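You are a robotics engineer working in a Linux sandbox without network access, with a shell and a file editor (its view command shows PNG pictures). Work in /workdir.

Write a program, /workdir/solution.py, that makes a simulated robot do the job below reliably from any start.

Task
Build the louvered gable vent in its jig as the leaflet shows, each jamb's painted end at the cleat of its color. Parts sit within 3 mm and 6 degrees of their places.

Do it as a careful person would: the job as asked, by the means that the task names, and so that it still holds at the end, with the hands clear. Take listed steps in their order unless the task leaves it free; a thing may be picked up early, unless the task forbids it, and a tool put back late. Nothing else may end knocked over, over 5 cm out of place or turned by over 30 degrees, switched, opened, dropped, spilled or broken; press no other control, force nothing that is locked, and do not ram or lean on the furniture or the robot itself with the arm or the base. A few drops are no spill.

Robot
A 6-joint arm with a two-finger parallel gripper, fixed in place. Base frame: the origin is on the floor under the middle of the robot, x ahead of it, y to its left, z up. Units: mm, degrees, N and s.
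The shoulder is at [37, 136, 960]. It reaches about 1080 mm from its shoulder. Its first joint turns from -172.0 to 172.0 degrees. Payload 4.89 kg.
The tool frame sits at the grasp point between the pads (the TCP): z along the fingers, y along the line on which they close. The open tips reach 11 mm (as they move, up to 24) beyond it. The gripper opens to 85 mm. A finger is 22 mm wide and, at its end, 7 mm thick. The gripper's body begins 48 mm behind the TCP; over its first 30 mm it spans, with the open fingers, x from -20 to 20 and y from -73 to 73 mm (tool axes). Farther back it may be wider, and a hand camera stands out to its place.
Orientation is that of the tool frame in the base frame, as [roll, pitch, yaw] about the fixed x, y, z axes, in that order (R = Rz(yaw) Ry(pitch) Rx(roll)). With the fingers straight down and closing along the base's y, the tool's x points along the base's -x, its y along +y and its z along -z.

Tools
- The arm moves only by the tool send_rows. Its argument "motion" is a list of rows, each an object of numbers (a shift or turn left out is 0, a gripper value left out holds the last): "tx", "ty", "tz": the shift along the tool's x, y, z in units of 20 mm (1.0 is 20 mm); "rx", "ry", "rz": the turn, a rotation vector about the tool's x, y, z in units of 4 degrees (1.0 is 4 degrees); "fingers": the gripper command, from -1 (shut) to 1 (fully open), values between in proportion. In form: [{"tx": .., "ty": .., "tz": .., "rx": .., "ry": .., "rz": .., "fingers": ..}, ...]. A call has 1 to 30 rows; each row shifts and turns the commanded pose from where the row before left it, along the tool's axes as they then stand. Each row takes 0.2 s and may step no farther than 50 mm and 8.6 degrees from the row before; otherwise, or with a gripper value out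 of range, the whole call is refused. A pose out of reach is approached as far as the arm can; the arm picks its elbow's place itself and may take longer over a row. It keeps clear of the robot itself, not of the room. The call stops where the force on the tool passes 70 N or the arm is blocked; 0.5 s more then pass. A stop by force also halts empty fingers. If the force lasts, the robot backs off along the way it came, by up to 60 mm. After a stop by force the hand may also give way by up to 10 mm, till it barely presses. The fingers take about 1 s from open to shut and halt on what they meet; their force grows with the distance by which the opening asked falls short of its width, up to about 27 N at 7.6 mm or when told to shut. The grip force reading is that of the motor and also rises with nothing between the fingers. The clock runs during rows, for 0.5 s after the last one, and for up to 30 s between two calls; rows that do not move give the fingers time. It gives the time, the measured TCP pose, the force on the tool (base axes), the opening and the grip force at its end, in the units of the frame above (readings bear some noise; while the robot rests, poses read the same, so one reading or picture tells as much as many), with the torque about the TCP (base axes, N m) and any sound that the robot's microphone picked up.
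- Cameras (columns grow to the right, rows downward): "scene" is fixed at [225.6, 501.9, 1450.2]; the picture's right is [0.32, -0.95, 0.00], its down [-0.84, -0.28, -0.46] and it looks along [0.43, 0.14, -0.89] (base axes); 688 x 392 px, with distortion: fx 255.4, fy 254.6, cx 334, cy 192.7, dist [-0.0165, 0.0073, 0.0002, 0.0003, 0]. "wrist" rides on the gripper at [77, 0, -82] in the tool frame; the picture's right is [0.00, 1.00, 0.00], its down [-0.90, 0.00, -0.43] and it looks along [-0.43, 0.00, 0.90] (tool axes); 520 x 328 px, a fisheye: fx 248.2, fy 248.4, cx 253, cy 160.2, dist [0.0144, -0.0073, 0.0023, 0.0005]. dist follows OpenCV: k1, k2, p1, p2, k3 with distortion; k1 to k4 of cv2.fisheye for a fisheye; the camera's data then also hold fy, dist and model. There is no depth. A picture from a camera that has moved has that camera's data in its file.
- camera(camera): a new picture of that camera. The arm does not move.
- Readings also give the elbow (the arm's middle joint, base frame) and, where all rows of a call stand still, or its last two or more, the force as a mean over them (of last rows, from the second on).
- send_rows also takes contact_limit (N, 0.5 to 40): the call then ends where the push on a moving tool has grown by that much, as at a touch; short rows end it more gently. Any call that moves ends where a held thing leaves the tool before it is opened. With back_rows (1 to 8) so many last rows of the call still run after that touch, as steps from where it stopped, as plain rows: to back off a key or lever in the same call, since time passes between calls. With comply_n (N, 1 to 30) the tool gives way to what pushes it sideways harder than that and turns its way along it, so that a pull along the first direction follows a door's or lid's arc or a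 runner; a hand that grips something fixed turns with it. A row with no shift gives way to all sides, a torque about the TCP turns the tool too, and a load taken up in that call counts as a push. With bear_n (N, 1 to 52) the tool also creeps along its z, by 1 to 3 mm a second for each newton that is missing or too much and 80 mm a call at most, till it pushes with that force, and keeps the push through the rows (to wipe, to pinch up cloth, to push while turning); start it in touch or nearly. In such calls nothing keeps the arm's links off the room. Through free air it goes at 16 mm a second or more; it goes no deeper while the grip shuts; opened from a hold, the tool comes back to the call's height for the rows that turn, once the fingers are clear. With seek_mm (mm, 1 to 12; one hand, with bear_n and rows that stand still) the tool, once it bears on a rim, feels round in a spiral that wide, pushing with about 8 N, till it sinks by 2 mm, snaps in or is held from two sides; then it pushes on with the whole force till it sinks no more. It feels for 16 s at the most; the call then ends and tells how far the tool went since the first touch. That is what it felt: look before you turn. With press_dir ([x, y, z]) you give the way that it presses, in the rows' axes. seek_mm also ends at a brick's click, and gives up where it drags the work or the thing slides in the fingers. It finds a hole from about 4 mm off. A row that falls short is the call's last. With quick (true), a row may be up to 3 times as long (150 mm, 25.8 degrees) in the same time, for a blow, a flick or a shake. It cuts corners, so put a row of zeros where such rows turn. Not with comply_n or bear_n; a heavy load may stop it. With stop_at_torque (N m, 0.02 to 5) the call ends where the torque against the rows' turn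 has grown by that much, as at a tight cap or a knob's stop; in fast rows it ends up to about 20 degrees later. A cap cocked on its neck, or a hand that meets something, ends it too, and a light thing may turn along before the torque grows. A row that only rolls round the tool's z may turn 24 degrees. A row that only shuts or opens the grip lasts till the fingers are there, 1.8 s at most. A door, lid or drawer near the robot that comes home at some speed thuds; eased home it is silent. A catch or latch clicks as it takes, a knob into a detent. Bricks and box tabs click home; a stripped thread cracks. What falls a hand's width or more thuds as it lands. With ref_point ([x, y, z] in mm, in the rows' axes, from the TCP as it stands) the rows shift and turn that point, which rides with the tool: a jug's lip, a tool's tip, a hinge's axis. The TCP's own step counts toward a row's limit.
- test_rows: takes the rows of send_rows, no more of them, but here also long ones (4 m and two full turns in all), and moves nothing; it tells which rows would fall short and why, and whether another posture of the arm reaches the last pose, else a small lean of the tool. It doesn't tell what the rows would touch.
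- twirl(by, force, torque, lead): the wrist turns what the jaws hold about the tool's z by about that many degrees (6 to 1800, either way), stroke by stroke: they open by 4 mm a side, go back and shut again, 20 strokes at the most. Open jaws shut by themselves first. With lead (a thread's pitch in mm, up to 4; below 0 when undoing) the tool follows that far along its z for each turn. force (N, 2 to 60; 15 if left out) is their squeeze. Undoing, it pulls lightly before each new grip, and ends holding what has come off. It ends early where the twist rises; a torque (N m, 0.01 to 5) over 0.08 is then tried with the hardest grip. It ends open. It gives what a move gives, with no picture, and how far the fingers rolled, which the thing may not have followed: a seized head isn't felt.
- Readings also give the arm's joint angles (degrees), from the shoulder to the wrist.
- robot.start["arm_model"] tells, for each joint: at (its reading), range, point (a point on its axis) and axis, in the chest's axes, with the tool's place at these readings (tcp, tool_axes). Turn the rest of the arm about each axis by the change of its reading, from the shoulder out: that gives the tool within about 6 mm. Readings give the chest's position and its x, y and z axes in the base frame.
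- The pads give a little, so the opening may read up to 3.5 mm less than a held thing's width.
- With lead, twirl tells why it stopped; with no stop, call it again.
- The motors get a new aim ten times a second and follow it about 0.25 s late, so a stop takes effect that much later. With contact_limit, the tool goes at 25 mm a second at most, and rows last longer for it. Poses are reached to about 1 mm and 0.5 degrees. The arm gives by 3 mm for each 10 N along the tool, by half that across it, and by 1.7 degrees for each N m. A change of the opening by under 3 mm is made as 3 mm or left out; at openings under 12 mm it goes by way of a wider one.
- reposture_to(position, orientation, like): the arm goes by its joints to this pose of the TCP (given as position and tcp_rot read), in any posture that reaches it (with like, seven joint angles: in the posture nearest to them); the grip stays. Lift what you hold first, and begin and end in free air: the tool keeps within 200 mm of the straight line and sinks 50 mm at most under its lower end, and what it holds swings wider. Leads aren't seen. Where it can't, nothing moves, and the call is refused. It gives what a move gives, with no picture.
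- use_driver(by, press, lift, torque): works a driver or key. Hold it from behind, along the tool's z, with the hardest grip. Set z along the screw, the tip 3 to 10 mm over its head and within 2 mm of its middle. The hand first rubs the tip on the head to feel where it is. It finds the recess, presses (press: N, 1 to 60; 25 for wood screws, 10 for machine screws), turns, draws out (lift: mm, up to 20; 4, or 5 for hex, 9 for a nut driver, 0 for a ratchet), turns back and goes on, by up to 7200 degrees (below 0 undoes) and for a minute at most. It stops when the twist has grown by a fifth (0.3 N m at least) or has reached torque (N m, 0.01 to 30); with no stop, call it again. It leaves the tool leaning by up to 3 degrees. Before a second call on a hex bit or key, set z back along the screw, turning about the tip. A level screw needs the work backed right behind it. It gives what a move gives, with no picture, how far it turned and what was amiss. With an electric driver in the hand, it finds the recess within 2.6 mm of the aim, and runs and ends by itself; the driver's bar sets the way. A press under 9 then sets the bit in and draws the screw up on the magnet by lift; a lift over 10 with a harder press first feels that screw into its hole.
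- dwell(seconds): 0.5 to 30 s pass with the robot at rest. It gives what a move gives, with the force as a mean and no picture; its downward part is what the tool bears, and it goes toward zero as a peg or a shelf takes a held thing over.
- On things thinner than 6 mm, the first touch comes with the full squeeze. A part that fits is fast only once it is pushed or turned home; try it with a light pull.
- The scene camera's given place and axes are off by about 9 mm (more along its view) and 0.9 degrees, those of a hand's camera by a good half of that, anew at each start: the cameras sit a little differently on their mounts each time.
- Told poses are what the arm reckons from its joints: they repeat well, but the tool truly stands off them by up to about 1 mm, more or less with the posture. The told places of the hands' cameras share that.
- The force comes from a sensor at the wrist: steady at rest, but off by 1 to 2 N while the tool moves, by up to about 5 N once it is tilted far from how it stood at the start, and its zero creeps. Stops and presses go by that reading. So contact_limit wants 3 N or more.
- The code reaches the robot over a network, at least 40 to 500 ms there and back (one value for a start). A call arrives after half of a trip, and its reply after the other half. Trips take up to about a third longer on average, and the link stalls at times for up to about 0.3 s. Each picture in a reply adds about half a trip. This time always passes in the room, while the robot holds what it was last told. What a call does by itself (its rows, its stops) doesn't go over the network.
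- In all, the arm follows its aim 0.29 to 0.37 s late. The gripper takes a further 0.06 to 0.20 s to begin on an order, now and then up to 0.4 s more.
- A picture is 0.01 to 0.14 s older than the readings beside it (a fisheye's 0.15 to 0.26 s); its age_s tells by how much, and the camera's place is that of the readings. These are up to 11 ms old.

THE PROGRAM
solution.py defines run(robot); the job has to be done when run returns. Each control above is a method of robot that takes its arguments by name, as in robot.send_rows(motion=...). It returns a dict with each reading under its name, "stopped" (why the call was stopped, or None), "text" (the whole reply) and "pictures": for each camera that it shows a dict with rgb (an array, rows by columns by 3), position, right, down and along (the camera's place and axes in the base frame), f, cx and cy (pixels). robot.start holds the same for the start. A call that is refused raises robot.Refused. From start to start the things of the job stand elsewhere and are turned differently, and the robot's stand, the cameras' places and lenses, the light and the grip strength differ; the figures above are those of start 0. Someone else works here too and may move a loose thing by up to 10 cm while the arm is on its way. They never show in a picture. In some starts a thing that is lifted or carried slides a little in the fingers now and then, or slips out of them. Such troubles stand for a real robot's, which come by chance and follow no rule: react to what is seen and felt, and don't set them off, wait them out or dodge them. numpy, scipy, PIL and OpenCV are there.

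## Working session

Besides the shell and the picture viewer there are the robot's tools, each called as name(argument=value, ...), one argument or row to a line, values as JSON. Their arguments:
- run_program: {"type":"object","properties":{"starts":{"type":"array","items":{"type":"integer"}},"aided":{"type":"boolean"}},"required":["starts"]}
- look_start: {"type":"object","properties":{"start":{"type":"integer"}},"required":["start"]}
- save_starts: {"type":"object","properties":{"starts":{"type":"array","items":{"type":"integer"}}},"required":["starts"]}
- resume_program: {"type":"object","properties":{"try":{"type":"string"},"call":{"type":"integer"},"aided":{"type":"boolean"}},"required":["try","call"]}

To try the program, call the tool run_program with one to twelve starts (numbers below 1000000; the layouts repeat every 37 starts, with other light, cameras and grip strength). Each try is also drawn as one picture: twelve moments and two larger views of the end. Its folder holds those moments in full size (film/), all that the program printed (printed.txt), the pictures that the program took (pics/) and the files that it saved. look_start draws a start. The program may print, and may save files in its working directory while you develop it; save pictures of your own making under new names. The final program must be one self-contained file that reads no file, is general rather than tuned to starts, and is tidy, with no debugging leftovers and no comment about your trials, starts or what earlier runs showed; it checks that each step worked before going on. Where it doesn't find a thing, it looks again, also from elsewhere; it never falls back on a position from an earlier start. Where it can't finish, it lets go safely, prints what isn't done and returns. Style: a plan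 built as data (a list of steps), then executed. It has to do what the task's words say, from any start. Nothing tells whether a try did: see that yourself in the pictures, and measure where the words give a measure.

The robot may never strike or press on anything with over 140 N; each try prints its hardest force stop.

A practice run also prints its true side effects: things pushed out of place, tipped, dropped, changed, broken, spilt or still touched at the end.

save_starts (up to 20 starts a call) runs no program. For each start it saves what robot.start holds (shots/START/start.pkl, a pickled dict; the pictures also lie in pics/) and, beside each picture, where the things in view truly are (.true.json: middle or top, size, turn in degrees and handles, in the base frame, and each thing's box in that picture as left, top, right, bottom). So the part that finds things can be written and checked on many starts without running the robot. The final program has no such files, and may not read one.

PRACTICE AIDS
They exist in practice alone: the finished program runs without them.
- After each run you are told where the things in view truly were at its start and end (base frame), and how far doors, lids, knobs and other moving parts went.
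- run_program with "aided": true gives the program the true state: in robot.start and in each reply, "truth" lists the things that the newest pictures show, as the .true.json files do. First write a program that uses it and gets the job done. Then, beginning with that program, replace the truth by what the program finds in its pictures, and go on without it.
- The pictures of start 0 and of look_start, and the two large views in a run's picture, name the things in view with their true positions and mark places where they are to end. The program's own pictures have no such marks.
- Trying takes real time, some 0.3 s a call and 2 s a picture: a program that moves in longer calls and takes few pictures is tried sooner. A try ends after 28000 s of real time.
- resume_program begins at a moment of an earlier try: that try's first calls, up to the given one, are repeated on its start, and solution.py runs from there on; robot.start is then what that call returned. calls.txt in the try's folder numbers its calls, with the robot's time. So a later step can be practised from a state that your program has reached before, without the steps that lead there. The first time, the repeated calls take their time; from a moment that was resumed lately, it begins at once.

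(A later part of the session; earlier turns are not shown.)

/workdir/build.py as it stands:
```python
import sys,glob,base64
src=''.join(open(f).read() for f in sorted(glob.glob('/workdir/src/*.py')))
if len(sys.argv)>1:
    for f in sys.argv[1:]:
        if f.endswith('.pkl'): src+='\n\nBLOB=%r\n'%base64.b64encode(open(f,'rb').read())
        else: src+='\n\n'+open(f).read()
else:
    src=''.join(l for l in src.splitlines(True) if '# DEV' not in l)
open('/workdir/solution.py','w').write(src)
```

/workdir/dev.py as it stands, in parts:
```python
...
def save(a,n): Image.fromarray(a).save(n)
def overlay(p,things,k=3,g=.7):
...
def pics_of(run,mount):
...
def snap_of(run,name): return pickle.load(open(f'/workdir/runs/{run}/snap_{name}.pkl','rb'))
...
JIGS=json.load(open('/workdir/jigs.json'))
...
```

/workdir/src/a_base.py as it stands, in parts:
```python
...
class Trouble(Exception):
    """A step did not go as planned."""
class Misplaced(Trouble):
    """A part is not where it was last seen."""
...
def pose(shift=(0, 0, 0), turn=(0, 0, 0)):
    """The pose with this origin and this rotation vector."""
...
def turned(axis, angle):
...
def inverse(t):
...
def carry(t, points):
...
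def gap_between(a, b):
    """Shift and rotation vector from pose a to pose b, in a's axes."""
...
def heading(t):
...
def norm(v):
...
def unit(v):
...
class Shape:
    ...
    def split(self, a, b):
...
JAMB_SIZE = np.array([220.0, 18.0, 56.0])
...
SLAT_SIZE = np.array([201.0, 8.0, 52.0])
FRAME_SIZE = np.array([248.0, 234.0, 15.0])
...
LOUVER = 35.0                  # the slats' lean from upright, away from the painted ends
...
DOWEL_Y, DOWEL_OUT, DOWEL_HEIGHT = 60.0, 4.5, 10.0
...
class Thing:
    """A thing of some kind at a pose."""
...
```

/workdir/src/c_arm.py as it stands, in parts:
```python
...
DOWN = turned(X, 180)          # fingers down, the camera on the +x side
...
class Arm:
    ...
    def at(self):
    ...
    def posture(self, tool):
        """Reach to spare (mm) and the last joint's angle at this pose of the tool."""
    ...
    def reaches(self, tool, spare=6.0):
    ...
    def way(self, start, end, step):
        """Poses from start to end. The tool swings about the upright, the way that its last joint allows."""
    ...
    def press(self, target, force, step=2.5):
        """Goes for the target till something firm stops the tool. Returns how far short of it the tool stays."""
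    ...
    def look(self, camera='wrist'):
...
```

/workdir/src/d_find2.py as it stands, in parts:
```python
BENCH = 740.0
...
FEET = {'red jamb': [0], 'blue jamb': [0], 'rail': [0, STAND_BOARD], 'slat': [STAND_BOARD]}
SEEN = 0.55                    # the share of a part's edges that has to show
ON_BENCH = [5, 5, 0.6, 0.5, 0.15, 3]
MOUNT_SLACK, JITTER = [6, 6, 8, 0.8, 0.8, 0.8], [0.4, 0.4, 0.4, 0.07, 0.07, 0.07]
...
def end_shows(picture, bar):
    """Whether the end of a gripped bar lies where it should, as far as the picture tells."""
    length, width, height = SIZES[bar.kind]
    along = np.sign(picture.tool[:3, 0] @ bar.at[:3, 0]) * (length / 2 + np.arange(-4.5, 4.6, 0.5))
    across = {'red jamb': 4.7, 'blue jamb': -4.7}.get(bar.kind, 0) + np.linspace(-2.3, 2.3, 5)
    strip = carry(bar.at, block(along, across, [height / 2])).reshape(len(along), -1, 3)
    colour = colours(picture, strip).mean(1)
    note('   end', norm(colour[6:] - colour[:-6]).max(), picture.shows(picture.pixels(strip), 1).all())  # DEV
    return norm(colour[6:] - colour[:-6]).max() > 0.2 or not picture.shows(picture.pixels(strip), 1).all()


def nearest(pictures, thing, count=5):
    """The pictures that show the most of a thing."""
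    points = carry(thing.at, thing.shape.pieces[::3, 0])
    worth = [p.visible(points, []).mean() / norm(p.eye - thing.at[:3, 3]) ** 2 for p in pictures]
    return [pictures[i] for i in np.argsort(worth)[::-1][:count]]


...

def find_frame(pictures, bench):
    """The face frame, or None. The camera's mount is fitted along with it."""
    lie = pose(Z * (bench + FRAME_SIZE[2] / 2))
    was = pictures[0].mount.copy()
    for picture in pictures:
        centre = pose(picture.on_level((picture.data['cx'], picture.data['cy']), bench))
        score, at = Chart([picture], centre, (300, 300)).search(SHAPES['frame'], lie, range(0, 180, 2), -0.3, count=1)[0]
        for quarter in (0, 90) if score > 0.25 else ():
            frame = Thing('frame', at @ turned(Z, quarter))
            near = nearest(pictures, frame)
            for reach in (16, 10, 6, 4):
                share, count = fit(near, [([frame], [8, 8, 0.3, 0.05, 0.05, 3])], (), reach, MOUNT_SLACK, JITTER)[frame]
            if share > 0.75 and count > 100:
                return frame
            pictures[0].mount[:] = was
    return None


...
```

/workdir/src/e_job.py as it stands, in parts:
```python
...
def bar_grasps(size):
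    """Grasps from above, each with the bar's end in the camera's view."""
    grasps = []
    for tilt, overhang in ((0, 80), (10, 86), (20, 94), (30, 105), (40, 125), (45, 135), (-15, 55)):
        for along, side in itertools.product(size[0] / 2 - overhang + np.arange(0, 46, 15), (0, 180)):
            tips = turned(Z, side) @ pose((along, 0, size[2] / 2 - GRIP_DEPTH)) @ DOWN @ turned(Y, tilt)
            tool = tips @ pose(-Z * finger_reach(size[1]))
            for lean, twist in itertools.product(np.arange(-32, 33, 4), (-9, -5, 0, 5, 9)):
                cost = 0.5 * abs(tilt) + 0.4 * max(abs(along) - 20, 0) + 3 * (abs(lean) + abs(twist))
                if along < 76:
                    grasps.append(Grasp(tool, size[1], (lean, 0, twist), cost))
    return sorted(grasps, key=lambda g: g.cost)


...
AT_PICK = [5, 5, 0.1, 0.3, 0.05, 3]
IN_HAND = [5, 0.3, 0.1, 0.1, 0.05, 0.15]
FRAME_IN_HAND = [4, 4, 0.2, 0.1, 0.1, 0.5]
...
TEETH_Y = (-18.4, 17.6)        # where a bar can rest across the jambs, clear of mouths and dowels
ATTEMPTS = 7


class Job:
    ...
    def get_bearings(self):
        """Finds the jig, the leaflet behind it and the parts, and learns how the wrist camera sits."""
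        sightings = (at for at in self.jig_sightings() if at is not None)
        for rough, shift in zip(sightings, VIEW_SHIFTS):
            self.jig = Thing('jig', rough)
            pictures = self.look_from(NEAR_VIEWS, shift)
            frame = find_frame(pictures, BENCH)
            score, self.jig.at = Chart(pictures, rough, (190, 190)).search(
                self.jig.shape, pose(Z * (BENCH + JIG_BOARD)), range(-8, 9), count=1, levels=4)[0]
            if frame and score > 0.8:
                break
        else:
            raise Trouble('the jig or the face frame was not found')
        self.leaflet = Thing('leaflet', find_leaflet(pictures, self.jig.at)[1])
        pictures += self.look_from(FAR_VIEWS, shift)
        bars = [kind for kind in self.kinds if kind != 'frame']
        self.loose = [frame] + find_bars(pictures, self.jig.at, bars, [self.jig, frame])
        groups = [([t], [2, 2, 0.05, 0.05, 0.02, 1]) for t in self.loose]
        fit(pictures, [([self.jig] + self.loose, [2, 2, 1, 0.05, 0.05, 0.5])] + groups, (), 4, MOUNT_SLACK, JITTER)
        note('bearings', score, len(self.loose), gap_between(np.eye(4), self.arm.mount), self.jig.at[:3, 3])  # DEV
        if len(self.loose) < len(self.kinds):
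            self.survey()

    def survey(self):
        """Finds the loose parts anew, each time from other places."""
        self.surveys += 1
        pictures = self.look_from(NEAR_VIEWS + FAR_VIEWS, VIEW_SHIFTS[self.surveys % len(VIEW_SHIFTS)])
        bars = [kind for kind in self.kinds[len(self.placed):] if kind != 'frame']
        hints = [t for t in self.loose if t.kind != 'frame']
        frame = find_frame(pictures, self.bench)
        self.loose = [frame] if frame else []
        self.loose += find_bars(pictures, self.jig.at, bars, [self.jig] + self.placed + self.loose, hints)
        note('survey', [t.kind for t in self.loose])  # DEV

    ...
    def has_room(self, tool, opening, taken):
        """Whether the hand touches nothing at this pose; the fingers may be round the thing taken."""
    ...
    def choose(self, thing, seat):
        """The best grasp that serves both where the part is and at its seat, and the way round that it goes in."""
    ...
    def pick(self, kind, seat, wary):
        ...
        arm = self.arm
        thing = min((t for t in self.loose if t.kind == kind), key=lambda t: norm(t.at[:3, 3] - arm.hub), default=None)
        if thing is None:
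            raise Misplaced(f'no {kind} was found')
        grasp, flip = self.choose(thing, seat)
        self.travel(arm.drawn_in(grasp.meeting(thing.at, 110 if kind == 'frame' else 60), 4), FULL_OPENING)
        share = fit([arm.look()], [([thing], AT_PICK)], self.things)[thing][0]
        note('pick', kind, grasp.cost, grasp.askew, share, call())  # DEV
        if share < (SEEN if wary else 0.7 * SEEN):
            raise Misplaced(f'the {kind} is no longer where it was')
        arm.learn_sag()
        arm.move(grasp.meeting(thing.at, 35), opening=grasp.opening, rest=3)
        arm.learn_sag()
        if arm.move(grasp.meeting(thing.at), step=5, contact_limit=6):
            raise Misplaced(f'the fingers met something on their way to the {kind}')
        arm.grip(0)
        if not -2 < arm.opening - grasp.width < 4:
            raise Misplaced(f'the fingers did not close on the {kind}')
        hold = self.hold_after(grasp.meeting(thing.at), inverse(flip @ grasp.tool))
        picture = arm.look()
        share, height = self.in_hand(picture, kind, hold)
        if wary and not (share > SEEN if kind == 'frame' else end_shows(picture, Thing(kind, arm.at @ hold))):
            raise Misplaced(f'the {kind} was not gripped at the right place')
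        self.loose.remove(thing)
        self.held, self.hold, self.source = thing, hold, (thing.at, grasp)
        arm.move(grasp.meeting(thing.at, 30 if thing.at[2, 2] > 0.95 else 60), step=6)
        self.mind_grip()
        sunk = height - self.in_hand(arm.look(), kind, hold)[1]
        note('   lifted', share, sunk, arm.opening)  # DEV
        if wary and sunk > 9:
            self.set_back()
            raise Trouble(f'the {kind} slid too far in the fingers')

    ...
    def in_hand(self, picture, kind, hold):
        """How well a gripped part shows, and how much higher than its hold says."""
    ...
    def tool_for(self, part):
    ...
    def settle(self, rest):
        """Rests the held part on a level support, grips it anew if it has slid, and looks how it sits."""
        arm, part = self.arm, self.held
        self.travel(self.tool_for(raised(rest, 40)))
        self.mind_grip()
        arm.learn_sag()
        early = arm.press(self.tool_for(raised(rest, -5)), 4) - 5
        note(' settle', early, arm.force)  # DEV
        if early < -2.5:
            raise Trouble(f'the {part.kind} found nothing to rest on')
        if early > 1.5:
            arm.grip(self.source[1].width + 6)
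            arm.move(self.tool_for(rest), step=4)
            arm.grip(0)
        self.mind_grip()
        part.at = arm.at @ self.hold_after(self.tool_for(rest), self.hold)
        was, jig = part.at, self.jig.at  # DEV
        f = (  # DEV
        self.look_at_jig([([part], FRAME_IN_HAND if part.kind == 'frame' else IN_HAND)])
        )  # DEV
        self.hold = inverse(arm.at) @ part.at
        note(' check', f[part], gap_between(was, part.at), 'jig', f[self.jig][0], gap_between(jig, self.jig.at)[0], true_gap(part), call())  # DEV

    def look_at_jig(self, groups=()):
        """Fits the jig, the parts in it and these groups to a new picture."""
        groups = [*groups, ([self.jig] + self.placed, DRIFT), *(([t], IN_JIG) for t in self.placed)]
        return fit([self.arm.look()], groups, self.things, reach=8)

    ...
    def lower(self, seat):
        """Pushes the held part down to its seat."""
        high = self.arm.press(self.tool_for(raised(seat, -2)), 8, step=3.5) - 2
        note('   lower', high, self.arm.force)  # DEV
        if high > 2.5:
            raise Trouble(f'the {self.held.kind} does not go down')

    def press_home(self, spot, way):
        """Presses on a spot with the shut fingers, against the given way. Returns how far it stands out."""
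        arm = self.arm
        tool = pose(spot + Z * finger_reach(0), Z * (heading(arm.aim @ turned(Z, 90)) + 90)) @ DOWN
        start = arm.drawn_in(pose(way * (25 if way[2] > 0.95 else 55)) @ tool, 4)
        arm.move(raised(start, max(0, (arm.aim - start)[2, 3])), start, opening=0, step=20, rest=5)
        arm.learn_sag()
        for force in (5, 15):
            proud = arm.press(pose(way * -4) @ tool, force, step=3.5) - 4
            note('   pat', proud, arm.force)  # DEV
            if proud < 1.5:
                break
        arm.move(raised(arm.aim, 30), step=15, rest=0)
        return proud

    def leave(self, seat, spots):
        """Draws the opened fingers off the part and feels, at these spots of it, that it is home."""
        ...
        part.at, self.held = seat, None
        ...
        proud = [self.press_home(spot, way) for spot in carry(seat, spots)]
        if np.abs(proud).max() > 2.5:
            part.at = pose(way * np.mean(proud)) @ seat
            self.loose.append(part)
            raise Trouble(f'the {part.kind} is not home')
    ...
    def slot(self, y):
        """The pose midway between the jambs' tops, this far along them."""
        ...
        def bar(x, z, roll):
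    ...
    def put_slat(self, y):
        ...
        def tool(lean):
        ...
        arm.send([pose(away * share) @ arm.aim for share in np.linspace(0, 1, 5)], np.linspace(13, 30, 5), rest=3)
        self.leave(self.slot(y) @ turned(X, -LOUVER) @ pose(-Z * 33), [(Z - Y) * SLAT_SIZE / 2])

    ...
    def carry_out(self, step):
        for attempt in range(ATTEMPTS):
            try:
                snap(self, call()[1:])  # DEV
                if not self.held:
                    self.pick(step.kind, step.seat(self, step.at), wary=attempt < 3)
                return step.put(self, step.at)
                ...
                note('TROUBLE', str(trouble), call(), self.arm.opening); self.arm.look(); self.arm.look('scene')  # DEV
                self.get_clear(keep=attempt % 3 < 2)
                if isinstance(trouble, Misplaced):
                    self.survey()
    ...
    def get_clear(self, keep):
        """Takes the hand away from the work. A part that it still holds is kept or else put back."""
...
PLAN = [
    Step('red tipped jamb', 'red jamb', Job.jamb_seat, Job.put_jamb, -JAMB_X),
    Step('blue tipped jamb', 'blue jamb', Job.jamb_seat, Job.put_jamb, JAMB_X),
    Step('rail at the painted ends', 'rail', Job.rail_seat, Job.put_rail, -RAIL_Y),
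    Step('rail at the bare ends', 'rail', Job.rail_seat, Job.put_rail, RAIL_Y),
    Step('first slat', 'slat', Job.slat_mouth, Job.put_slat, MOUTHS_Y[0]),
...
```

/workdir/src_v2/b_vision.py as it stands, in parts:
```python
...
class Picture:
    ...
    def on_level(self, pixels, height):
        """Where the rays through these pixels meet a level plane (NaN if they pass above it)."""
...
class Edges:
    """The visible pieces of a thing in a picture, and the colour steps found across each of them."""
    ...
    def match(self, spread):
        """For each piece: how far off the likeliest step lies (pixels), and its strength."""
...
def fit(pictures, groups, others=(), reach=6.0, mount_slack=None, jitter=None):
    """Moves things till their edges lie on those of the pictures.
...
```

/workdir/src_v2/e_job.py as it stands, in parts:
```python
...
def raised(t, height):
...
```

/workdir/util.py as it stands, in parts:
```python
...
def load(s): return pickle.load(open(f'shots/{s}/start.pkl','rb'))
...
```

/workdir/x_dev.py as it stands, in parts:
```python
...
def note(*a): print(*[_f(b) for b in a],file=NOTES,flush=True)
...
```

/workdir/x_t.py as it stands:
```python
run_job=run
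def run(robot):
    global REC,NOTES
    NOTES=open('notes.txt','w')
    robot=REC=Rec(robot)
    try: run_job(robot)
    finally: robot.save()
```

View /workdir/v/a.png

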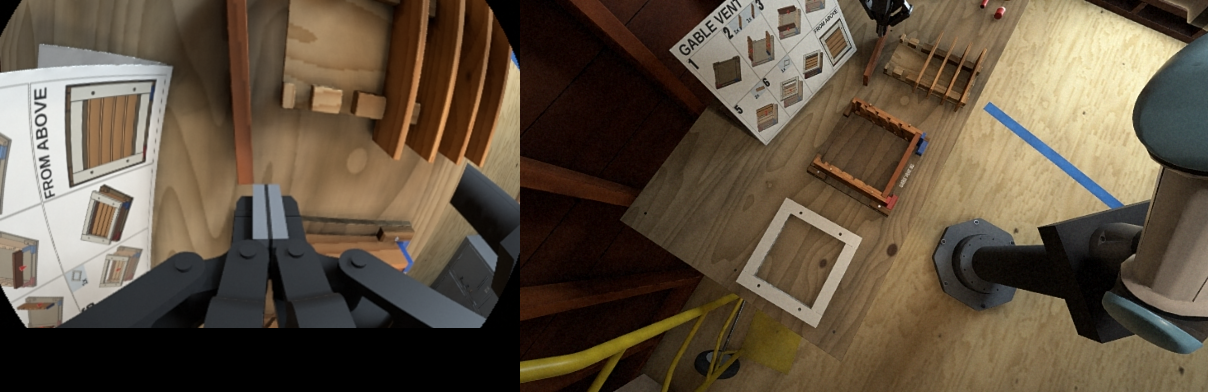

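```bash
cd /workdir && python - <<'EOF'
p='src/e_job.py'; s=open(p).read()
def rep(a,b):
    global s
    assert s.count(a)==1,(s.count(a),a); s=s.replace(a,b)
rep("if wary and sunk > 9:","if wary and sunk > 14:")
rep("early = arm.press(self.tool_for(raised(rest, -5)), 4) - 5","early = arm.press(self.tool_for(raised(rest, -10)), 4) - 10")
rep("if early < -2.5:","if early < -7:")
rep("if early > 1.5:","if abs(early) > 1.5:")
rep('''        f = (  # DEV
        self.look_at_jig([([part], FRAME_IN_HAND if part.kind == 'frame' else IN_HAND)])
        )  # DEV
''','''        if part.kind == 'frame':
            f = (  # DEV
            fit([arm.look()], [([part], FRAME_IN_HAND)], self.things, reach=8)
            )  # DEV
        else:
            f = (  # DEV
            self.look_at_jig(([part], IN_HAND))
            )  # DEV
''')
rep("'jig', f[self.jig][0], ","'jig', ")
rep("def look_at_jig(self, groups=()):","def look_at_jig(self, *groups):")
rep('''        high = self.arm.press(self.tool_for(raised(seat, -2)), 8, step=3.5) - 2
        note('   lower', high, self.arm.force)  # DEV
        if high > 2.5:
            raise Trouble(f'the {self.held.kind} does not go down')
''','''        for force in (8, 16):
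            high = self.arm.press(self.tool_for(raised(seat, -force / 3)), force, step=3.5) - force / 3
            note('   lower', high, self.arm.force)  # DEV
            if high < 2:
                return
        raise Trouble(f'the {self.held.kind} does not go down')
''')
rep("proud = arm.press(pose(way * -4) @ tool, force, step=3.5) - 4","proud = arm.press(pose(way * -8) @ tool, force, step=3.5) - 8")
rep('''        if np.abs(proud).max() > 2.5:
            part.at = pose(way * np.mean(proud)) @ seat
''','''        if min(proud) < -6:
            raise Misplaced(f'the {part.kind} is not in its place')
        if max(proud) > 3.5:
            part.at = pose(way * np.mean(proud)) @ seat
''')
rep('''        self.leave(self.slot(y) @ turned(X, -LOUVER) @ pose(-Z * 33), [(Z - Y) * SLAT_SIZE / 2])''',
'''        self.leave(self.slot(y) @ turned(X, -LOUVER) @ pose(-Z * 33), [(0, -3, SLAT_SIZE[2] / 2 - 1)])''')
rep("(25 if way[2] > 0.95 else 55)","(25 if way[2] > 0.95 else 60)")
open(p,'w').write(s)
EOF
python build.py x_dev.py x_t.py
```

```text
(no output)
```

run_program(
  starts=[100,106,109,121,113,132],
  aided=true,
)

```text
start 100: the program ran to its end; ended at 639 s after 309 calls; force stops 0; side effects: none; picture: runs/022_start100/film.png
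truly, at the start (base frame, mm): red tipped jamb middle [376.0, 647.0, 773.0], turned -39.0 degrees; blue tipped jamb middle [686.0, 525.0, 773.0], turned 132.0 degrees; louver slat middle [716.0, 317.0, 772.0], turned -51.0 degrees; louver slat middle [751.0, 346.0, 772.0], turned -51.0 degrees; louver slat middle [787.0, 375.0, 772.0], turned -51.0 degrees; louver slat middle [823.0, 404.0, 772.0], turned -51.0 degrees; thick frame rail middle [858.0, 433.0, 771.0], turned -51.0 degrees; thick frame rail middle [894.0, 462.0, 771.0], turned -51.0 degrees; face frame middle [300.0, 827.0, 747.0], turned 56.0 degrees; red test cap middle [906.0, 26.0, 752.0], turned -131.0 degrees
truly, at the end (base frame, mm): red tipped jamb middle [426.0, 624.0, 785.0], turned -41.0 degrees; blue tipped jamb middle [578.0, 489.0, 785.0], turned -41.0 degrees; louver slat middle [465.0, 516.0, 781.0], turned -41.0 degrees; louver slat middle [490.0, 542.0, 781.0], turned -41.0 degrees; louver slat middle [513.0, 570.0, 781.0], turned -41.0 degrees; louver slat middle [537.0, 597.0, 781.0], turned -41.0 degrees; thick frame rail middle [563.0, 626.0, 783.0], turned -41.0 degrees; face frame middle [502.0, 557.0, 815.0], turned -41.0 degrees; slat stand middle [807.0, 391.0, 751.0], turned -51.0 degrees
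second slat: the slat slid too far in the fingers
The vent is built.

start 106: the program ran to its end; ended at 597 s after 314 calls; force stops 0; side effects: none; picture: runs/022_start106/film.png
truly, at the start (base frame, mm): red tipped jamb middle [341.0, 747.0, 773.0], turned -47.0 degrees; blue tipped jamb middle [634.0, 582.0, 773.0], turned -50.0 degrees; louver slat middle [659.0, 363.0, 772.0], turned -58.0 degrees; louver slat middle [699.0, 387.0, 772.0], turned -58.0 degrees; louver slat middle [738.0, 411.0, 772.0], turned -58.0 degrees; louver slat middle [777.0, 435.0, 772.0], turned -58.0 degrees; thick frame rail middle [816.0, 459.0, 771.0], turned -58.0 degrees; thick frame rail middle [855.0, 483.0, 771.0], turned -58.0 degrees; face frame middle [295.0, 953.0, 747.0], turned -36.0 degrees
truly, at the end (base frame, mm): red tipped jamb middle [397.0, 707.0, 785.0], turned -41.0 degrees; blue tipped jamb middle [550.0, 574.0, 785.0], turned -41.0 degrees; louver slat middle [437.0, 600.0, 781.0], turned -41.0 degrees; louver slat middle [461.0, 627.0, 781.0], turned -41.0 degrees; louver slat middle [484.0, 654.0, 781.0], turned -41.0 degrees; louver slat middle [508.0, 681.0, 781.0], turned -41.0 degrees; thick frame rail middle [413.0, 571.0, 783.0], turned -41.0 degrees; thick frame rail middle [534.0, 710.0, 783.0], turned -41.0 degrees; face frame middle [473.0, 642.0, 815.0], turned -41.0 degrees; slat stand middle [759.0, 424.0, 751.0], turned -58.0 degrees
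The vent is built.

start 109: the program ran to its end; ended at 628 s after 327 calls; force stops 0; side effects: none; picture: runs/022_start109/film.png
truly, at the start (base frame, mm): red tipped jamb middle [563.0, 688.0, 773.0], turned 126.0 degrees; blue tipped jamb middle [768.0, 427.0, 773.0], turned -39.0 degrees; louver slat middle [744.0, 220.0, 772.0], turned -53.0 degrees; louver slat middle [781.0, 247.0, 772.0], turned -53.0 degrees; louver slat middle [818.0, 275.0, 772.0], turned -53.0 degrees; louver slat middle [854.0, 303.0, 772.0], turned -53.0 degrees; thick frame rail middle [891.0, 330.0, 771.0], turned -53.0 degrees; thick frame rail middle [1012.0, 482.0, 765.0], turned 87.0 degrees; face frame middle [379.0, 761.0, 747.0], turned -45.0 degrees
truly, at the end (base frame, mm): red tipped jamb middle [567.0, 622.0, 785.0], turned -47.0 degrees; blue tipped jamb middle [704.0, 473.0, 785.0], turned -47.0 degrees; louver slat middle [596.0, 510.0, 781.0], turned -47.0 degrees; louver slat middle [622.0, 535.0, 781.0], turned -47.0 degrees; louver slat middle [648.0, 560.0, 781.0], turned -47.0 degrees; louver slat middle [675.0, 584.0, 781.0], turned -47.0 degrees; thick frame rail middle [704.0, 610.0, 783.0], turned 133.0 degrees; face frame middle [636.0, 547.0, 815.0], turned -47.0 degrees; slat stand middle [836.0, 289.0, 751.0], turned -53.0 degrees
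face frame: the arm stopped in row 6: the held thing left the tool; the commanded pose is now the measured one
The vent is built.

start 121: the program ran to its end; ended at 675 s after 303 calls; force stops 0; side effects: none; picture: runs/022_start121/film.png
truly, at the start (base frame, mm): red tipped jamb middle [509.0, 637.0, 773.0], turned -53.0 degrees; blue tipped jamb middle [748.0, 391.0, 773.0], turned -66.0 degrees; louver slat middle [771.0, 201.0, 772.0], turned -53.0 degrees; louver slat middle [808.0, 229.0, 772.0], turned -53.0 degrees; louver slat middle [845.0, 257.0, 772.0], turned -53.0 degrees; louver slat middle [881.0, 284.0, 772.0], turned -53.0 degrees; thick frame rail middle [918.0, 312.0, 771.0], turned -53.0 degrees; thick frame rail middle [841.0, 586.0, 765.0], turned 126.0 degrees; face frame middle [432.0, 789.0, 747.0], turned -50.0 degrees
truly, at the end (base frame, mm): red tipped jamb middle [594.0, 615.0, 785.0], turned -52.0 degrees; blue tipped jamb middle [719.0, 456.0, 785.0], turned -52.0 degrees; louver slat middle [614.0, 502.0, 781.0], turned -52.0 degrees; louver slat middle [642.0, 525.0, 781.0], turned -52.0 degrees; louver slat middle [670.0, 547.0, 781.0], turned -52.0 degrees; louver slat middle [699.0, 568.0, 781.0], turned -52.0 degrees; thick frame rail middle [584.0, 479.0, 783.0], turned -52.0 degrees; thick frame rail middle [729.0, 593.0, 783.0], turned 128.0 degrees; face frame middle [657.0, 535.0, 815.0], turned 128.0 degrees; slat stand middle [862.0, 270.0, 751.0], turned -53.0 degrees
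face frame: the arm stopped in row 7: the held thing left the tool; the commanded pose is now the measured one
The vent is built.

start 113: the program ran to its end; ended at 647 s after 303 calls; force stops 0; side effects: none; picture: runs/022_start113/film.png
truly, at the start (base frame, mm): red tipped jamb middle [497.0, 627.0, 773.0], turned -47.0 degrees; blue tipped jamb middle [822.0, 522.0, 773.0], turned -146.0 degrees; louver slat middle [703.0, 207.0, 772.0], turned -42.0 degrees; louver slat middle [734.0, 241.0, 772.0], turned -42.0 degrees; louver slat middle [765.0, 275.0, 772.0], turned -42.0 degrees; louver slat middle [796.0, 309.0, 772.0], turned -42.0 degrees; thick frame rail middle [827.0, 343.0, 771.0], turned -42.0 degrees; thick frame rail middle [995.0, 375.0, 765.0], turned -44.0 degrees; face frame middle [405.0, 804.0, 747.0], turned -130.0 degrees
truly, at the end (base frame, mm): red tipped jamb middle [531.0, 590.0, 785.0], turned -46.0 degrees; blue tipped jamb middle [672.0, 444.0, 785.0], turned -46.0 degrees; louver slat middle [563.0, 479.0, 781.0], turned -46.0 degrees; louver slat middle [589.0, 504.0, 781.0], turned -46.0 degrees; louver slat middle [614.0, 529.0, 781.0], turned -46.0 degrees; louver slat middle [641.0, 554.0, 781.0], turned -46.0 degrees; thick frame rail middle [536.0, 453.0, 783.0], turned -46.0 degrees; thick frame rail middle [667.0, 582.0, 783.0], turned -46.0 degrees; face frame middle [602.0, 518.0, 815.0], turned 134.0 degrees; slat stand middle [780.0, 292.0, 751.0], turned -42.0 degrees
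The vent is built.

start 132: the program ran to its end; ended at 1069 s after 491 calls; force stops 0; side effects: none; picture: runs/022_start132/film.png
truly, at the start (base frame, mm): red tipped jamb middle [332.0, 658.0, 773.0], turned -41.0 degrees; blue tipped jamb middle [600.0, 494.0, 773.0], turned -43.0 degrees; louver slat middle [669.0, 300.0, 772.0], turned -47.0 degrees; louver slat middle [703.0, 332.0, 772.0], turned -47.0 degrees; louver slat middle [736.0, 363.0, 772.0], turned -47.0 degrees; louver slat middle [770.0, 394.0, 772.0], turned -47.0 degrees; thick frame rail middle [804.0, 425.0, 771.0], turned -47.0 degrees; thick frame rail middle [849.0, 573.0, 765.0], turned -50.0 degrees; face frame middle [265.0, 834.0, 747.0], turned -37.0 degrees; slat stand middle [753.0, 379.0, 751.0], turned -47.0 degrees
truly, at the end (base frame, mm): red tipped jamb middle [415.0, 666.0, 785.0], turned -40.0 degrees; blue tipped jamb middle [570.0, 534.0, 785.0], turned -40.0 degrees; louver slat middle [457.0, 559.0, 781.0], turned -40.0 degrees; louver slat middle [480.0, 586.0, 781.0], turned -40.0 degrees; louver slat middle [504.0, 613.0, 781.0], turned -40.0 degrees; louver slat middle [527.0, 641.0, 781.0], turned -40.0 degrees; thick frame rail middle [433.0, 530.0, 783.0], turned -40.0 degrees; thick frame rail middle [552.0, 670.0, 783.0], turned -40.0 degrees; face frame middle [531.0, 648.0, 825.0], turned -40.0 degrees; slat stand middle [753.0, 379.0, 751.0], turned -47.0 degrees
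face frame: the frame is not home
face frame: the frame is not home
face frame: the frame is no longer where it was
face frame: no frame was found
face frame: no frame was found
face frame: no frame was found
face frame: no frame was found
Stopped: given up after 7 attempts.
Not done: face frame.
```

```bash
cd /workdir && sed -n '/^pick frame/,$p' runs/022_start132/notes.txt | cut -c1-150 | head -48; grep -h "^pick" runs/022*/notes.txt | awk '{c=($3=="jamb")?$4:$3; if (c>11) print}'; grep -B2 -A8 "slid too far" runs/022_start100/notes.txt | cut -c1-120
```

```text
pick frame 0 (0.00 0.00 0.00) 0.99 #274
   lifted 0.60 0.47 31.9
    touch 11.3 (-0.50 0.40 0.80)
 settle 1.31 (-0.20 0.70 0.90)
 check (0.78 59.0) ((-0.21 0.85 0.03) (0.02 -0.04 0.08)) jig (-0.00 0.00 0.00) TRUE (0.12 -5.26 -44.7) tilt 36 #284
   bring 1 0.61
    touch 10.2 (-0.10 1.00 0.40)
   lower 10.2 (-0.10 0.80 1.40)
    touch 17.6 (0.00 0.80 1.60)
   pat 9.64 (0.10 0.60 1.60)
   pat 9.64 (0.20 0.60 1.80)
    touch 17.7 (-0.50 0.50 1.70)
   pat 9.74 (-0.30 0.70 1.40)
   pat 9.74 (-0.40 0.90 1.70)
TROUBLE the frame is not home #303 0.00
pick frame 0 (0.00 0.00 0.00) 0.59 #309
   lifted 0.60 -0.36 31.9
    touch 9.47 (-0.90 -0.40 1.20)
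 settle -0.33 (-0.70 0.40 0.90)
 check (0.57 55.6) ((0.24 -1.24 0.07) (0.01 -0.10 -0.10)) jig (-0.00 0.00 0.00) TRUE (-0.42 -3.29 -45.3) tilt 36 #319
   bring 1 0.76
    touch 9.66 (-0.40 0.10 1.20)
   lower 9.46 (0.00 0.70 0.70)
    touch 16.7 (-0.50 0.70 0.30)
    touch 13.6 (-0.10 0.40 1.00)
   pat 5.64 (0.10 0.60 1.30)
   pat 5.64 (0.40 -0.10 2.00)
    touch 13.5 (-0.40 0.40 1.40)
   pat 5.52 (-0.10 0.50 1.60)
   pat 5.40 (-1.10 -0.20 3.90)
TROUBLE the frame is not home #341 0.00
pick frame 0 (0.00 0.00 0.00) 0.39 #347
TROUBLE the frame is no longer where it was #347 85.2
survey ()
TROUBLE no frame was found #376 85.2
survey ()
TROUBLE no frame was found #404 85.2
survey ()
TROUBLE no frame was found #432 85.2
survey ()
TROUBLE no frame was found #460 85.2
survey ()
pick rail 24.2 (-8.00 0.00 0.00) 0.80 #108
pick rail 12.2 (-4.00 0.00 0.00) 0.84 #108
pick rail 107.7 (-28.0 0.00 0.00) 0.99 #123
pick blue jamb 16.0 (4.00 0.00 0.00) 0.88 #61
pick rail 57.8 (12.0 0.00 0.00) 0.71 #115
pick rail 48.2 (-16.0 0.00 0.00) 0.77 #108
pick rail 48.2 (-16.0 0.00 0.00) 0.87 #115
   lifted 0.90 17.5 8.10
    touch 18.4 (0.10 -1.00 0.50)
TROUBLE the slat slid too far in the fingers #178 21.9
pick slat 0.20 (0.00 0.00 0.00) 0.84 #184
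   end 0.39 True
   lifted 0.90 0.58 8.10
    touch 9.07 (0.40 -0.30 1.00)
 settle -0.93 (0.20 -0.40 1.00)
 check (0.98 12.7) ((0.12 -0.15 0.01) (0.01 0.00 -0.14)) jig (0.03 0.27 0.08) TRUE (-0.26 -0.20 -0.65) tilt 0 #194
   bring 0 0.51
    touch 7.85 (-0.40 -0.60 -0.20)
```

```bash
cd /workdir && cat > t18.py <<'EOF'
from dev import *
def across_share(picture, part):
    edges = Edges(picture, part, [], 4)
    pieces = carry(inverse(picture.tool) @ part.at, part.shape.pieces[edges.index])
    across = np.abs(unit(pieces[:, 1] - pieces[:, 0])[:, 1]) > 0.95
    off, strength = edges.match(2.0)
    return ((np.abs(off) < 3) * np.minimum(strength / 0.08, 1))[across].mean(), across.sum()
for f in sorted(glob.glob('runs/02[12]*/notes.txt')):
    run=f.split('/')[1]; N=[l for l in open(f) if l.startswith('pick frame')]
    if not N: continue
    c0=int(N[0].split('#')[1]); sn=sorted(int(f.split('snap_')[1][:-4]) for f in glob.glob(f'runs/{run}/snap_*.pkl'))
    d=snap_of(run,max(s for s in sn if s<c0)); P={p.call:p for p in pics_of(run,d['arm']['mount'])}
    t=[Thing(*t[1:]) for t in d['loose'] if t[1]=='frame'][0]; fit([P[c0]],[([t],AT_PICK)]); p=P[min(k for k in P if k>c0)]
    x=p.tool[:3,0]; r=[across_share(p,Thing('frame',pose(x*s)@t.at)) for s in (0,-3,3,-6,6,-10,10,-20,20,-32,32,-60,60,-90,90)]
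    note(run[-3:],r[0][1],[a for a,_ in r])
    if '132' in run:
        L=pickle.load(open(f'runs/{run}/log.pkl','rb'))
        for c in (c0,p.call):
            tr=L[c][2]['truth']; tr=tr['things'] if isinstance(tr,dict) else tr; print([(q['centre'],q['yaw']) for q in tr if q['name']=='face frame'])
        save(overlay(p,[t],k=2),'v/a.png')
EOF
python t18.py
```

```text
101 28 (0.98 0.62 0.23 0.30 0.30 0.21 0.18 0.18 0.47 0.42 0.35 0.17 0.39 0.22 0.22)
102 21 (0.93 0.98 0.44 0.02 0.17 0.05 0.21 0.05 0.34 0.43 0.17 0.13 0.20 0.05 0.08)
103 26 (1.00 0.42 0.57 0.45 0.13 0.14 0.13 0.06 0.25 0.44 0.44 0.12 0.29 0.13 0.16)
t90 24 (1.00 0.68 0.23 0.21 0.19 0.09 0.16 0.08 0.26 0.45 0.27 0.14 0.25 0.10 0.17)
t96 32 (0.97 0.85 0.41 0.34 0.33 0.18 0.14 0.14 0.23 0.47 0.36 0.15 0.28 0.11 0.18)
t98 13 (0.98 0.99 0.76 0.55 0.50 0.12 0.22 0.13 0.51 0.33 0.28 0.11 0.27 0.19 0.15)
100 17 (0.99 0.95 0.59 0.07 0.12 0.07 0.14 0.08 0.39 0.44 0.17 0.13 0.19 0.06 0.13)
106 16 (0.97 0.99 0.57 0.06 0.02 0.08 0.04 0.11 0.28 0.52 0.49 0.07 0.18 0.05 0.14)
109 18 (0.97 0.83 0.59 0.17 0.18 0.27 0.09 0.11 0.25 0.41 0.46 0.12 0.35 0.14 0.22)
113 21 (0.94 0.66 0.22 0.28 0.11 0.12 0.14 0.11 0.25 0.43 0.25 0.12 0.22 0.10 0.12)
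121 8 (1.00 0.61 0.81 0.16 1.00 0.09 0.60 0.11 0.42 0.36 0.13 0.27 0.32 0.17 0.17)
132 17 (0.28 0.13 0.21 0.22 0.20 0.14 0.24 0.12 0.39 0.10 0.39 0.31 0.20 0.15 0.32)
[([265.0, 834.0, 747.0], -37.0)]
[([297.0, 878.0, 748.0], -37.0)]
```

View /workdir/v/a.png

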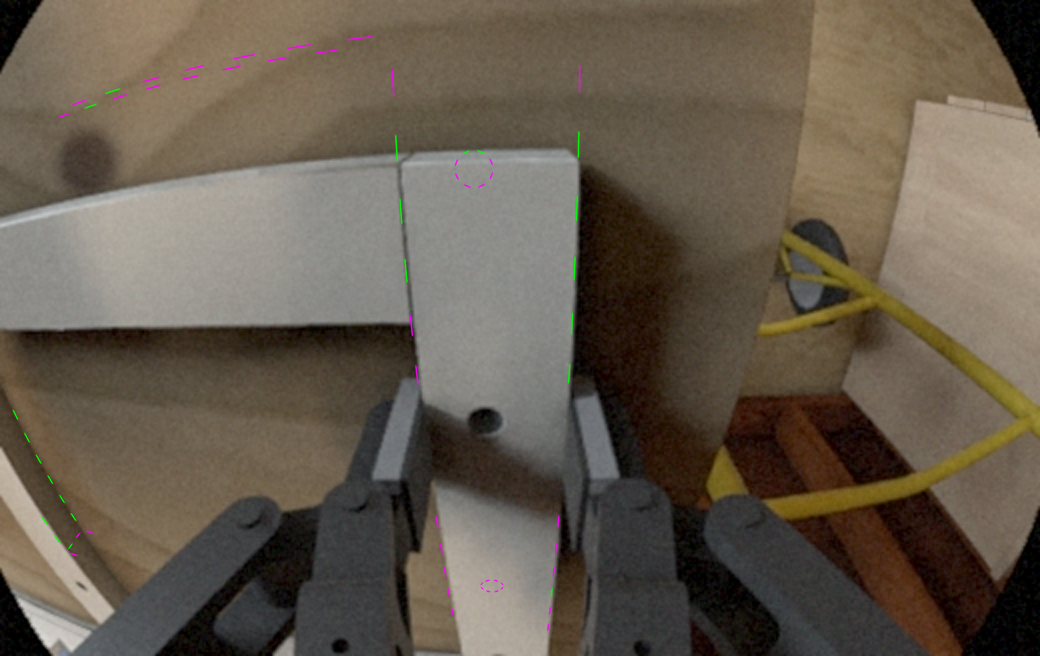

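```bash
cd /workdir && cat > t19.py <<'EOF'
from dev import *
import dev
dev.NOTES=open('/dev/null','w')
def across_share(picture, part):
    edges = Edges(picture, part, [], 9)
    pieces = carry(inverse(picture.tool) @ part.at, part.shape.pieces[edges.index])
    across = np.abs(unit(pieces[:, 1] - pieces[:, 0])[:, 1]) > 0.95
    if not across.any(): return np.nan
    off, strength = edges.match(5.0)
    return ((np.abs(off) < 7) * np.minimum(strength / 0.08, 1))[across].mean()
R={}
S=(0,-15,15,-30,30,-50,50,-80,80)
for f in sorted(glob.glob('runs/02[12]*/notes.txt')):
    run=f.split('/')[1]
    if run[-2:] in('91','99'): continue
    sn=sorted(int(f.split('snap_')[1][:-4]) for f in glob.glob(f'runs/{run}/snap_*.pkl')); N=open(f).read().splitlines()
    P={p.call:p for p in pics_of(run,snap_of(run,sn[0])['arm']['mount'])}
    for l,m in zip(N,N[1:]):
        if not(l.startswith('pick') and m.startswith('   end')): continue
        kind=l.split(' ')[1]+(' jamb' if 'jamb' in l else ''); c0=int(l.split('#')[1]); d=snap_of(run,max(s for s in sn if s<c0)); p=P[min(k for k in P if k>c0)]
        T=[Thing(*t[1:]) for t in d['loose']]; t=min((t for t in T if t.kind==kind),key=lambda t:norm(t.at[:3,3]-p.tool[:3,3])); fit([P[c0]],[([t],AT_PICK)],T)
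        if abs(p.tool[2,1])>.03: continue
        row=[]
        for s in S:
            q=Thing(kind,t.at@pose(X*s)); e=end_shows(p,q); sh=Job.in_hand(None,p,kind,inverse(p.tool)@q.at)[0]
            row.append((e,sh,across_share(p,q)))
        sg=np.sign(p.tool[:3,0]@t.at[:3,0])
        R.setdefault(kind[-4:],[]).append(row if sg>0 else [row[0]]+[row[i+1 if i%2 else i-1] for i in range(1,len(S))])
print(S)
for k,v in R.items():
    v=np.array(v,float); print(k,len(v)); print(' end',v[...,0].mean(0)); print(' across>.6',(~(v[...,2]<.6)).mean(0),np.nanmin(v[:,0,2])); print(' share',v[...,1].mean(0))
EOF
python t19.py
```

```text
(0, -15, 15, -30, 30, -50, 50, -80, 80)
jamb 23
 end [1.   0.   0.96 0.   1.   1.   1.   0.96 1.  ]
 across>.6 [1.   0.   0.13 0.   0.17 0.13 0.3  0.39 0.22] 0.6507556438446045
 share [0.8  0.47 0.53 0.51 0.64 0.46 0.64 0.55 0.56]
rail 20
 end [1.  0.  0.9 0.  1.  0.2 1.  1.  1. ]
 across>.6 [1.   0.   0.65 0.   1.   0.   0.25 0.   0.  ] 0.7742486000061035
 share [0.85 0.65 0.78 0.59 0.81 0.53 0.76 0.6  0.78]
slat 51
 end [1.   0.   0.9  0.   1.   0.12 1.   1.   1.  ]
 across>.6 [0.88 0.   0.82 0.   1.   0.   0.96 0.   0.96] 0.4807608723640442
 share [0.88 0.74 0.81 0.69 0.81 0.62 0.83 0.61 0.8 ]
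```

```bash
cd /workdir && python - <<'EOF'
def edit(p,pairs):
    s=open(p).read()
    for a,b in pairs:
        assert s.count(a)==1,(s.count(a),a); s=s.replace(a,b)
    open(p,'w').write(s)
edit('src/d_find2.py',[
('''def nearest(pictures''','''def cross_bars_show(picture, frame):
    """Whether those edges of a gripped frame that run across the gripped bar lie where they should."""
    edges = Edges(picture, frame, [], 4)
    pieces = carry(inverse(picture.tool) @ frame.at, frame.shape.pieces[edges.index])
    across = np.abs(unit(pieces[:, 1] - pieces[:, 0])[:, 1]) > 0.95
    off, strength = edges.match(2.0)
    return ((np.abs(off) < 3) * np.minimum(strength / 0.08, 1))[across].sum() >= 0.68 * across.sum()


def nearest(pictures'''),
('''    along = np.sign(picture.tool[:3, 0] @ bar.at[:3, 0]) * (length / 2 + np.arange(-4.5, 4.6, 0.5))''',
'''    along = np.sign(picture.tool[:3, 0] @ bar.at[:3, 0]) * (length / 2 + np.arange(-4, 4.1, 0.5))'''),
('''def find_frame(pictures, bench):
    """The face frame, or None. The camera's mount is fitted along with it."""
    lie = pose(Z * (bench + FRAME_SIZE[2] / 2))
    was = pictures[0].mount.copy()
    for picture in pictures:
        centre = pose(picture.on_level((picture.data['cx'], picture.data['cy']), bench))
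''','''def find_frame(pictures, level, slack=(8, 8, 0.3, 0.05, 0.05, 3), mount_slack=None):
    """The face frame, lying at about this level, or None. The camera's mount may be fitted along with it."""
    lie = pose(Z * (level + FRAME_SIZE[2] / 2))
    was = pictures[0].mount.copy()
    for picture in pictures:
        centre = pose(picture.on_level((picture.data['cx'], picture.data['cy']), level))
'''),
('''[([frame], [8, 8, 0.3, 0.05, 0.05, 3])], (), reach, MOUNT_SLACK, JITTER)[frame]
            if share > 0.75 and''','''[([frame], slack)], (), reach, mount_slack, JITTER)[frame]
            if share > FRAME_SEEN and'''),
('''SEEN = 0.55                    # the share of a part's edges that has to show''','''SEEN, FRAME_SEEN = 0.55, 0.75  # the share of a part's edges that has to show'''),
])
edit('src/e_job.py',[
("find_frame(pictures, BENCH)","find_frame(pictures, BENCH, mount_slack=MOUNT_SLACK)"),
('''        frame = find_frame(pictures, self.bench)
''','''        on_dowels = self.jig.at[2, 3] + JAMB_SIZE[2] + DOWEL_HEIGHT / 2
        frame = find_frame(pictures, self.bench) or find_frame(pictures, on_dowels, [8, 8, 5, 2, 2, 3])
'''),
("if share < (SEEN if wary else 0.7 * SEEN):","if share < (FRAME_SEEN if kind == 'frame' else SEEN) * (1 if wary else 0.7):"),
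('''        if wary and not (share > SEEN if kind == 'frame' else end_shows(picture, Thing(kind, arm.at @ hold))):
''','''        sits_right = cross_bars_show if kind == 'frame' else end_shows
        if wary and not (share > SEEN and sits_right(picture, Thing(kind, arm.at @ hold))):
'''),
('''    """Grasps from above, each with the bar's end in the camera's view."""
    grasps = []
    for tilt, overhang in ((0, 80), (10, 86), (20, 94), (30, 105), (40, 125), (45, 135), (-15, 55)):
        for along, side in itertools.product(size[0] / 2 - overhang + np.arange(0, 46, 15), (0, 180)):
''','''    """Grasps from above, the best first: upright, near the middle and with the bar's end in the camera's view."""
    grasps = []
    for tilt, in_view in ((0, 77), (10, 77), (20, 79), (30, 85), (40, 97), (45, 107), (-15, 55)):
        for overhang, side in itertools.product(in_view + np.arange(-45, 31, 15), (0, 180)):
            along = size[0] / 2 - overhang
'''),
('''                cost = 0.5 * abs(tilt) + 0.4 * max(abs(along) - 20, 0) + 3 * (abs(lean) + abs(twist))
''','''                cost = 0.5 * abs(tilt) + 0.4 * abs(along) + 3 * (abs(lean) + abs(twist)) + 30 * (overhang > in_view)
'''),
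('''ATTEMPTS = 7
''','''ATTEMPTS = 9
'''),
('''        for attempt in range(ATTEMPTS):
            try:''','''        """Tries a step till it has worked. After every third failure it begins afresh."""
        for attempt in range(1, ATTEMPTS + 1):
            third = attempt % 3 == 0
            try:'''),
("wary=attempt < 3","wary=not third"),
('''                self.get_clear(keep=attempt % 3 < 2)
                if isinstance(trouble, Misplaced):''','''                self.get_clear(keep=not third)
                if third or isinstance(trouble, Misplaced):'''),
])
EOF
python build.py x_dev.py x_t.py; cat > t20.py <<'EOF'
from dev import *
run='022_start132'; d=snap_of(run,376 if 0 else sorted(int(f.split('snap_')[1][:-4]) for f in glob.glob(f'runs/{run}/snap_*.pkl'))[-1])
P=pics_of(run,d['arm']['mount']); J=d['jig'][2]
for a,b in ((350,376),(378,404),(406,432),(434,460)):
    ps=[p for p in P if a<p.call<=b and p.tool[2,3]>900][-12:]; t=time.time()
    f=find_frame(ps,740.) ; g=find_frame(ps,J[2,3]+61,[8,8,5,2,2,3]); note(len(ps),f,g and (g.at[:3,3],gap_between(J,g.at)[1]),time.time()-t)
EOF
python t20.py
```

```text
12 None ((530.8 647.6 826.2) (0.01 -10.0 -179.6)) 35.8
12 None ((530.8 647.4 826.2) (0.16 -9.82 -179.6)) 27.7
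12 None ((530.6 647.4 826.6) (-0.01 -10.0 -179.6)) 26.6
12 None ((530.9 647.4 826.3) (0.08 -9.84 -179.6)) 28.6
```

look_start(
  start=107,
)

```text
time: 0.0
position: [210.9, 516.6, 1001.5]
tcp_rot: [-180.0, 0.0, 179.9]
force: [0.0, 0.0, 0.0]
ft_torque: [0.0, 0.0, 0.0]
finger_gap: 85.3
finger_force: 0.1
joint angles: [59.3, 7.4, 0.0, 103.2, 110.6, 90.0, 59.3]
elbow: [82.0, 51.0, 1381.1]
chest position: [-0.2, -0.1, 960.0]
chest axes: [[1.0, -0.0005, 0.0], [0.0005, 1.0, 0.0], [0.0, 0.0, 1.0]]
pictures: runs/023_start107/pics/000_scene.png, runs/023_start107/pics/000_wrist.png
```

View /workdir/runs/023_start107/pics/000_scene.png

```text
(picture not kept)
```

```bash
cd /workdir && cat > plan2.py <<'EOF'
from dev import *
leaf=pickle.load(open('leaf.pkl','rb'))
class R: pass
def job_of(s):
    r=R(); r.start=pickle.load(open(f'shots/{s}/start.pkl','rb')); job=Job(r,[p.kind for p in PLAN])
    job.jig=Thing('jig',pose((*JIGS[str(s)][:2],752),Z*JIGS[str(s)][2])); job.leaflet=Thing('leaflet',leaf[s])
    job.loose=[t for t in map(from_truth,json.load(open(f'shots/{s}/pics/000_scene.true.json'))['things']) if t]
    return job
if __name__=='__main__':
  for s in (map(int,sys.argv[1:]) if sys.argv[1:] else range(37)):
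    job=job_of(s); arm=job.arm; line=[]
    for st in PLAN:
        t=min((t for t in job.loose if t.kind==st.kind),key=lambda t:norm(t.at[:3,3]-arm.hub)); seat=st.seat(job,st.at)
        try:
            g,f=job.choose(t,seat); tilt=np.degrees(np.arcsin(g.tool[0,2]))
            if g.cost>14: line.append('%s c%d tilt%d al%d %s'%(st.kind,g.cost,tilt,g.tool[0,3],g.askew[[0,2]].astype(int)))
            spot=carry(seat,Z*25) if st.kind!='slat' else carry(job.slot(st.at),(0,27,45))
            pat=pose(spot+Z*24,Z*(heading(seat@f@g.tool@turned(Z,90))+90))@DOWN
            if not arm.reaches(pat) or not job.has_room(raised(pat,15),0,t): line.append('PAT '+st.name)
        except Trouble: line.append(st.kind+' NONE spare %d'%arm.posture(t.at@DOWN)[0])
        job.loose.remove(t); t.at=seat if st.kind!='slat' else job.slot(st.at)@turned(X,-35)@pose(-Z*33); job.placed.append(t)
    if line: print(s,'; '.join(line),flush=True)
EOF
(OMP_NUM_THREADS=1 python plan2.py $(seq 0 2 36) > v/p0.txt & OMP_NUM_THREADS=1 python plan2.py $(seq 1 2 36) > v/p1.txt; wait); sort -n v/p0.txt v/p1.txt
```

```text
0 rail c39 tilt40 al3 [4 0]
1 PAT face frame
2 blue jamb c25 tilt0 al33 [4 0]; rail c67 tilt14 al-66 [12  0]
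4 red jamb c40 tilt0 al-33 [-4  5]; rail c21 tilt-29 al-3 [0 0]
6 red jamb c40 tilt0 al-33 [0 9]; rail c21 tilt-29 al-3 [0 0]
7 rail c18 tilt19 al13 [0 0]
9 red jamb c28 tilt0 al-33 [ 0 -5]
10 rail c57 tilt0 al23 [-16   0]
13 PAT face frame
18 red jamb c40 tilt0 al-33 [ 0 -9]; blue jamb c19 tilt0 al-48 [0 0]
20 rail c33 tilt0 al23 [8 0]; rail c33 tilt-40 al11 [-4  0]
21 rail c57 tilt0 al23 [16  0]
25 blue jamb c25 tilt-29 al-13 [0 0]
26 rail c33 tilt0 al-23 [8 0]
31 rail c18 tilt19 al13 [0 0]
32 rail c21 tilt0 al23 [4 0]
33 rail NONE spare -115; slat c21 tilt40 al-11 [0 0]; PAT fourth slat
35 rail c115 tilt14 al-66 [-28   0]
```

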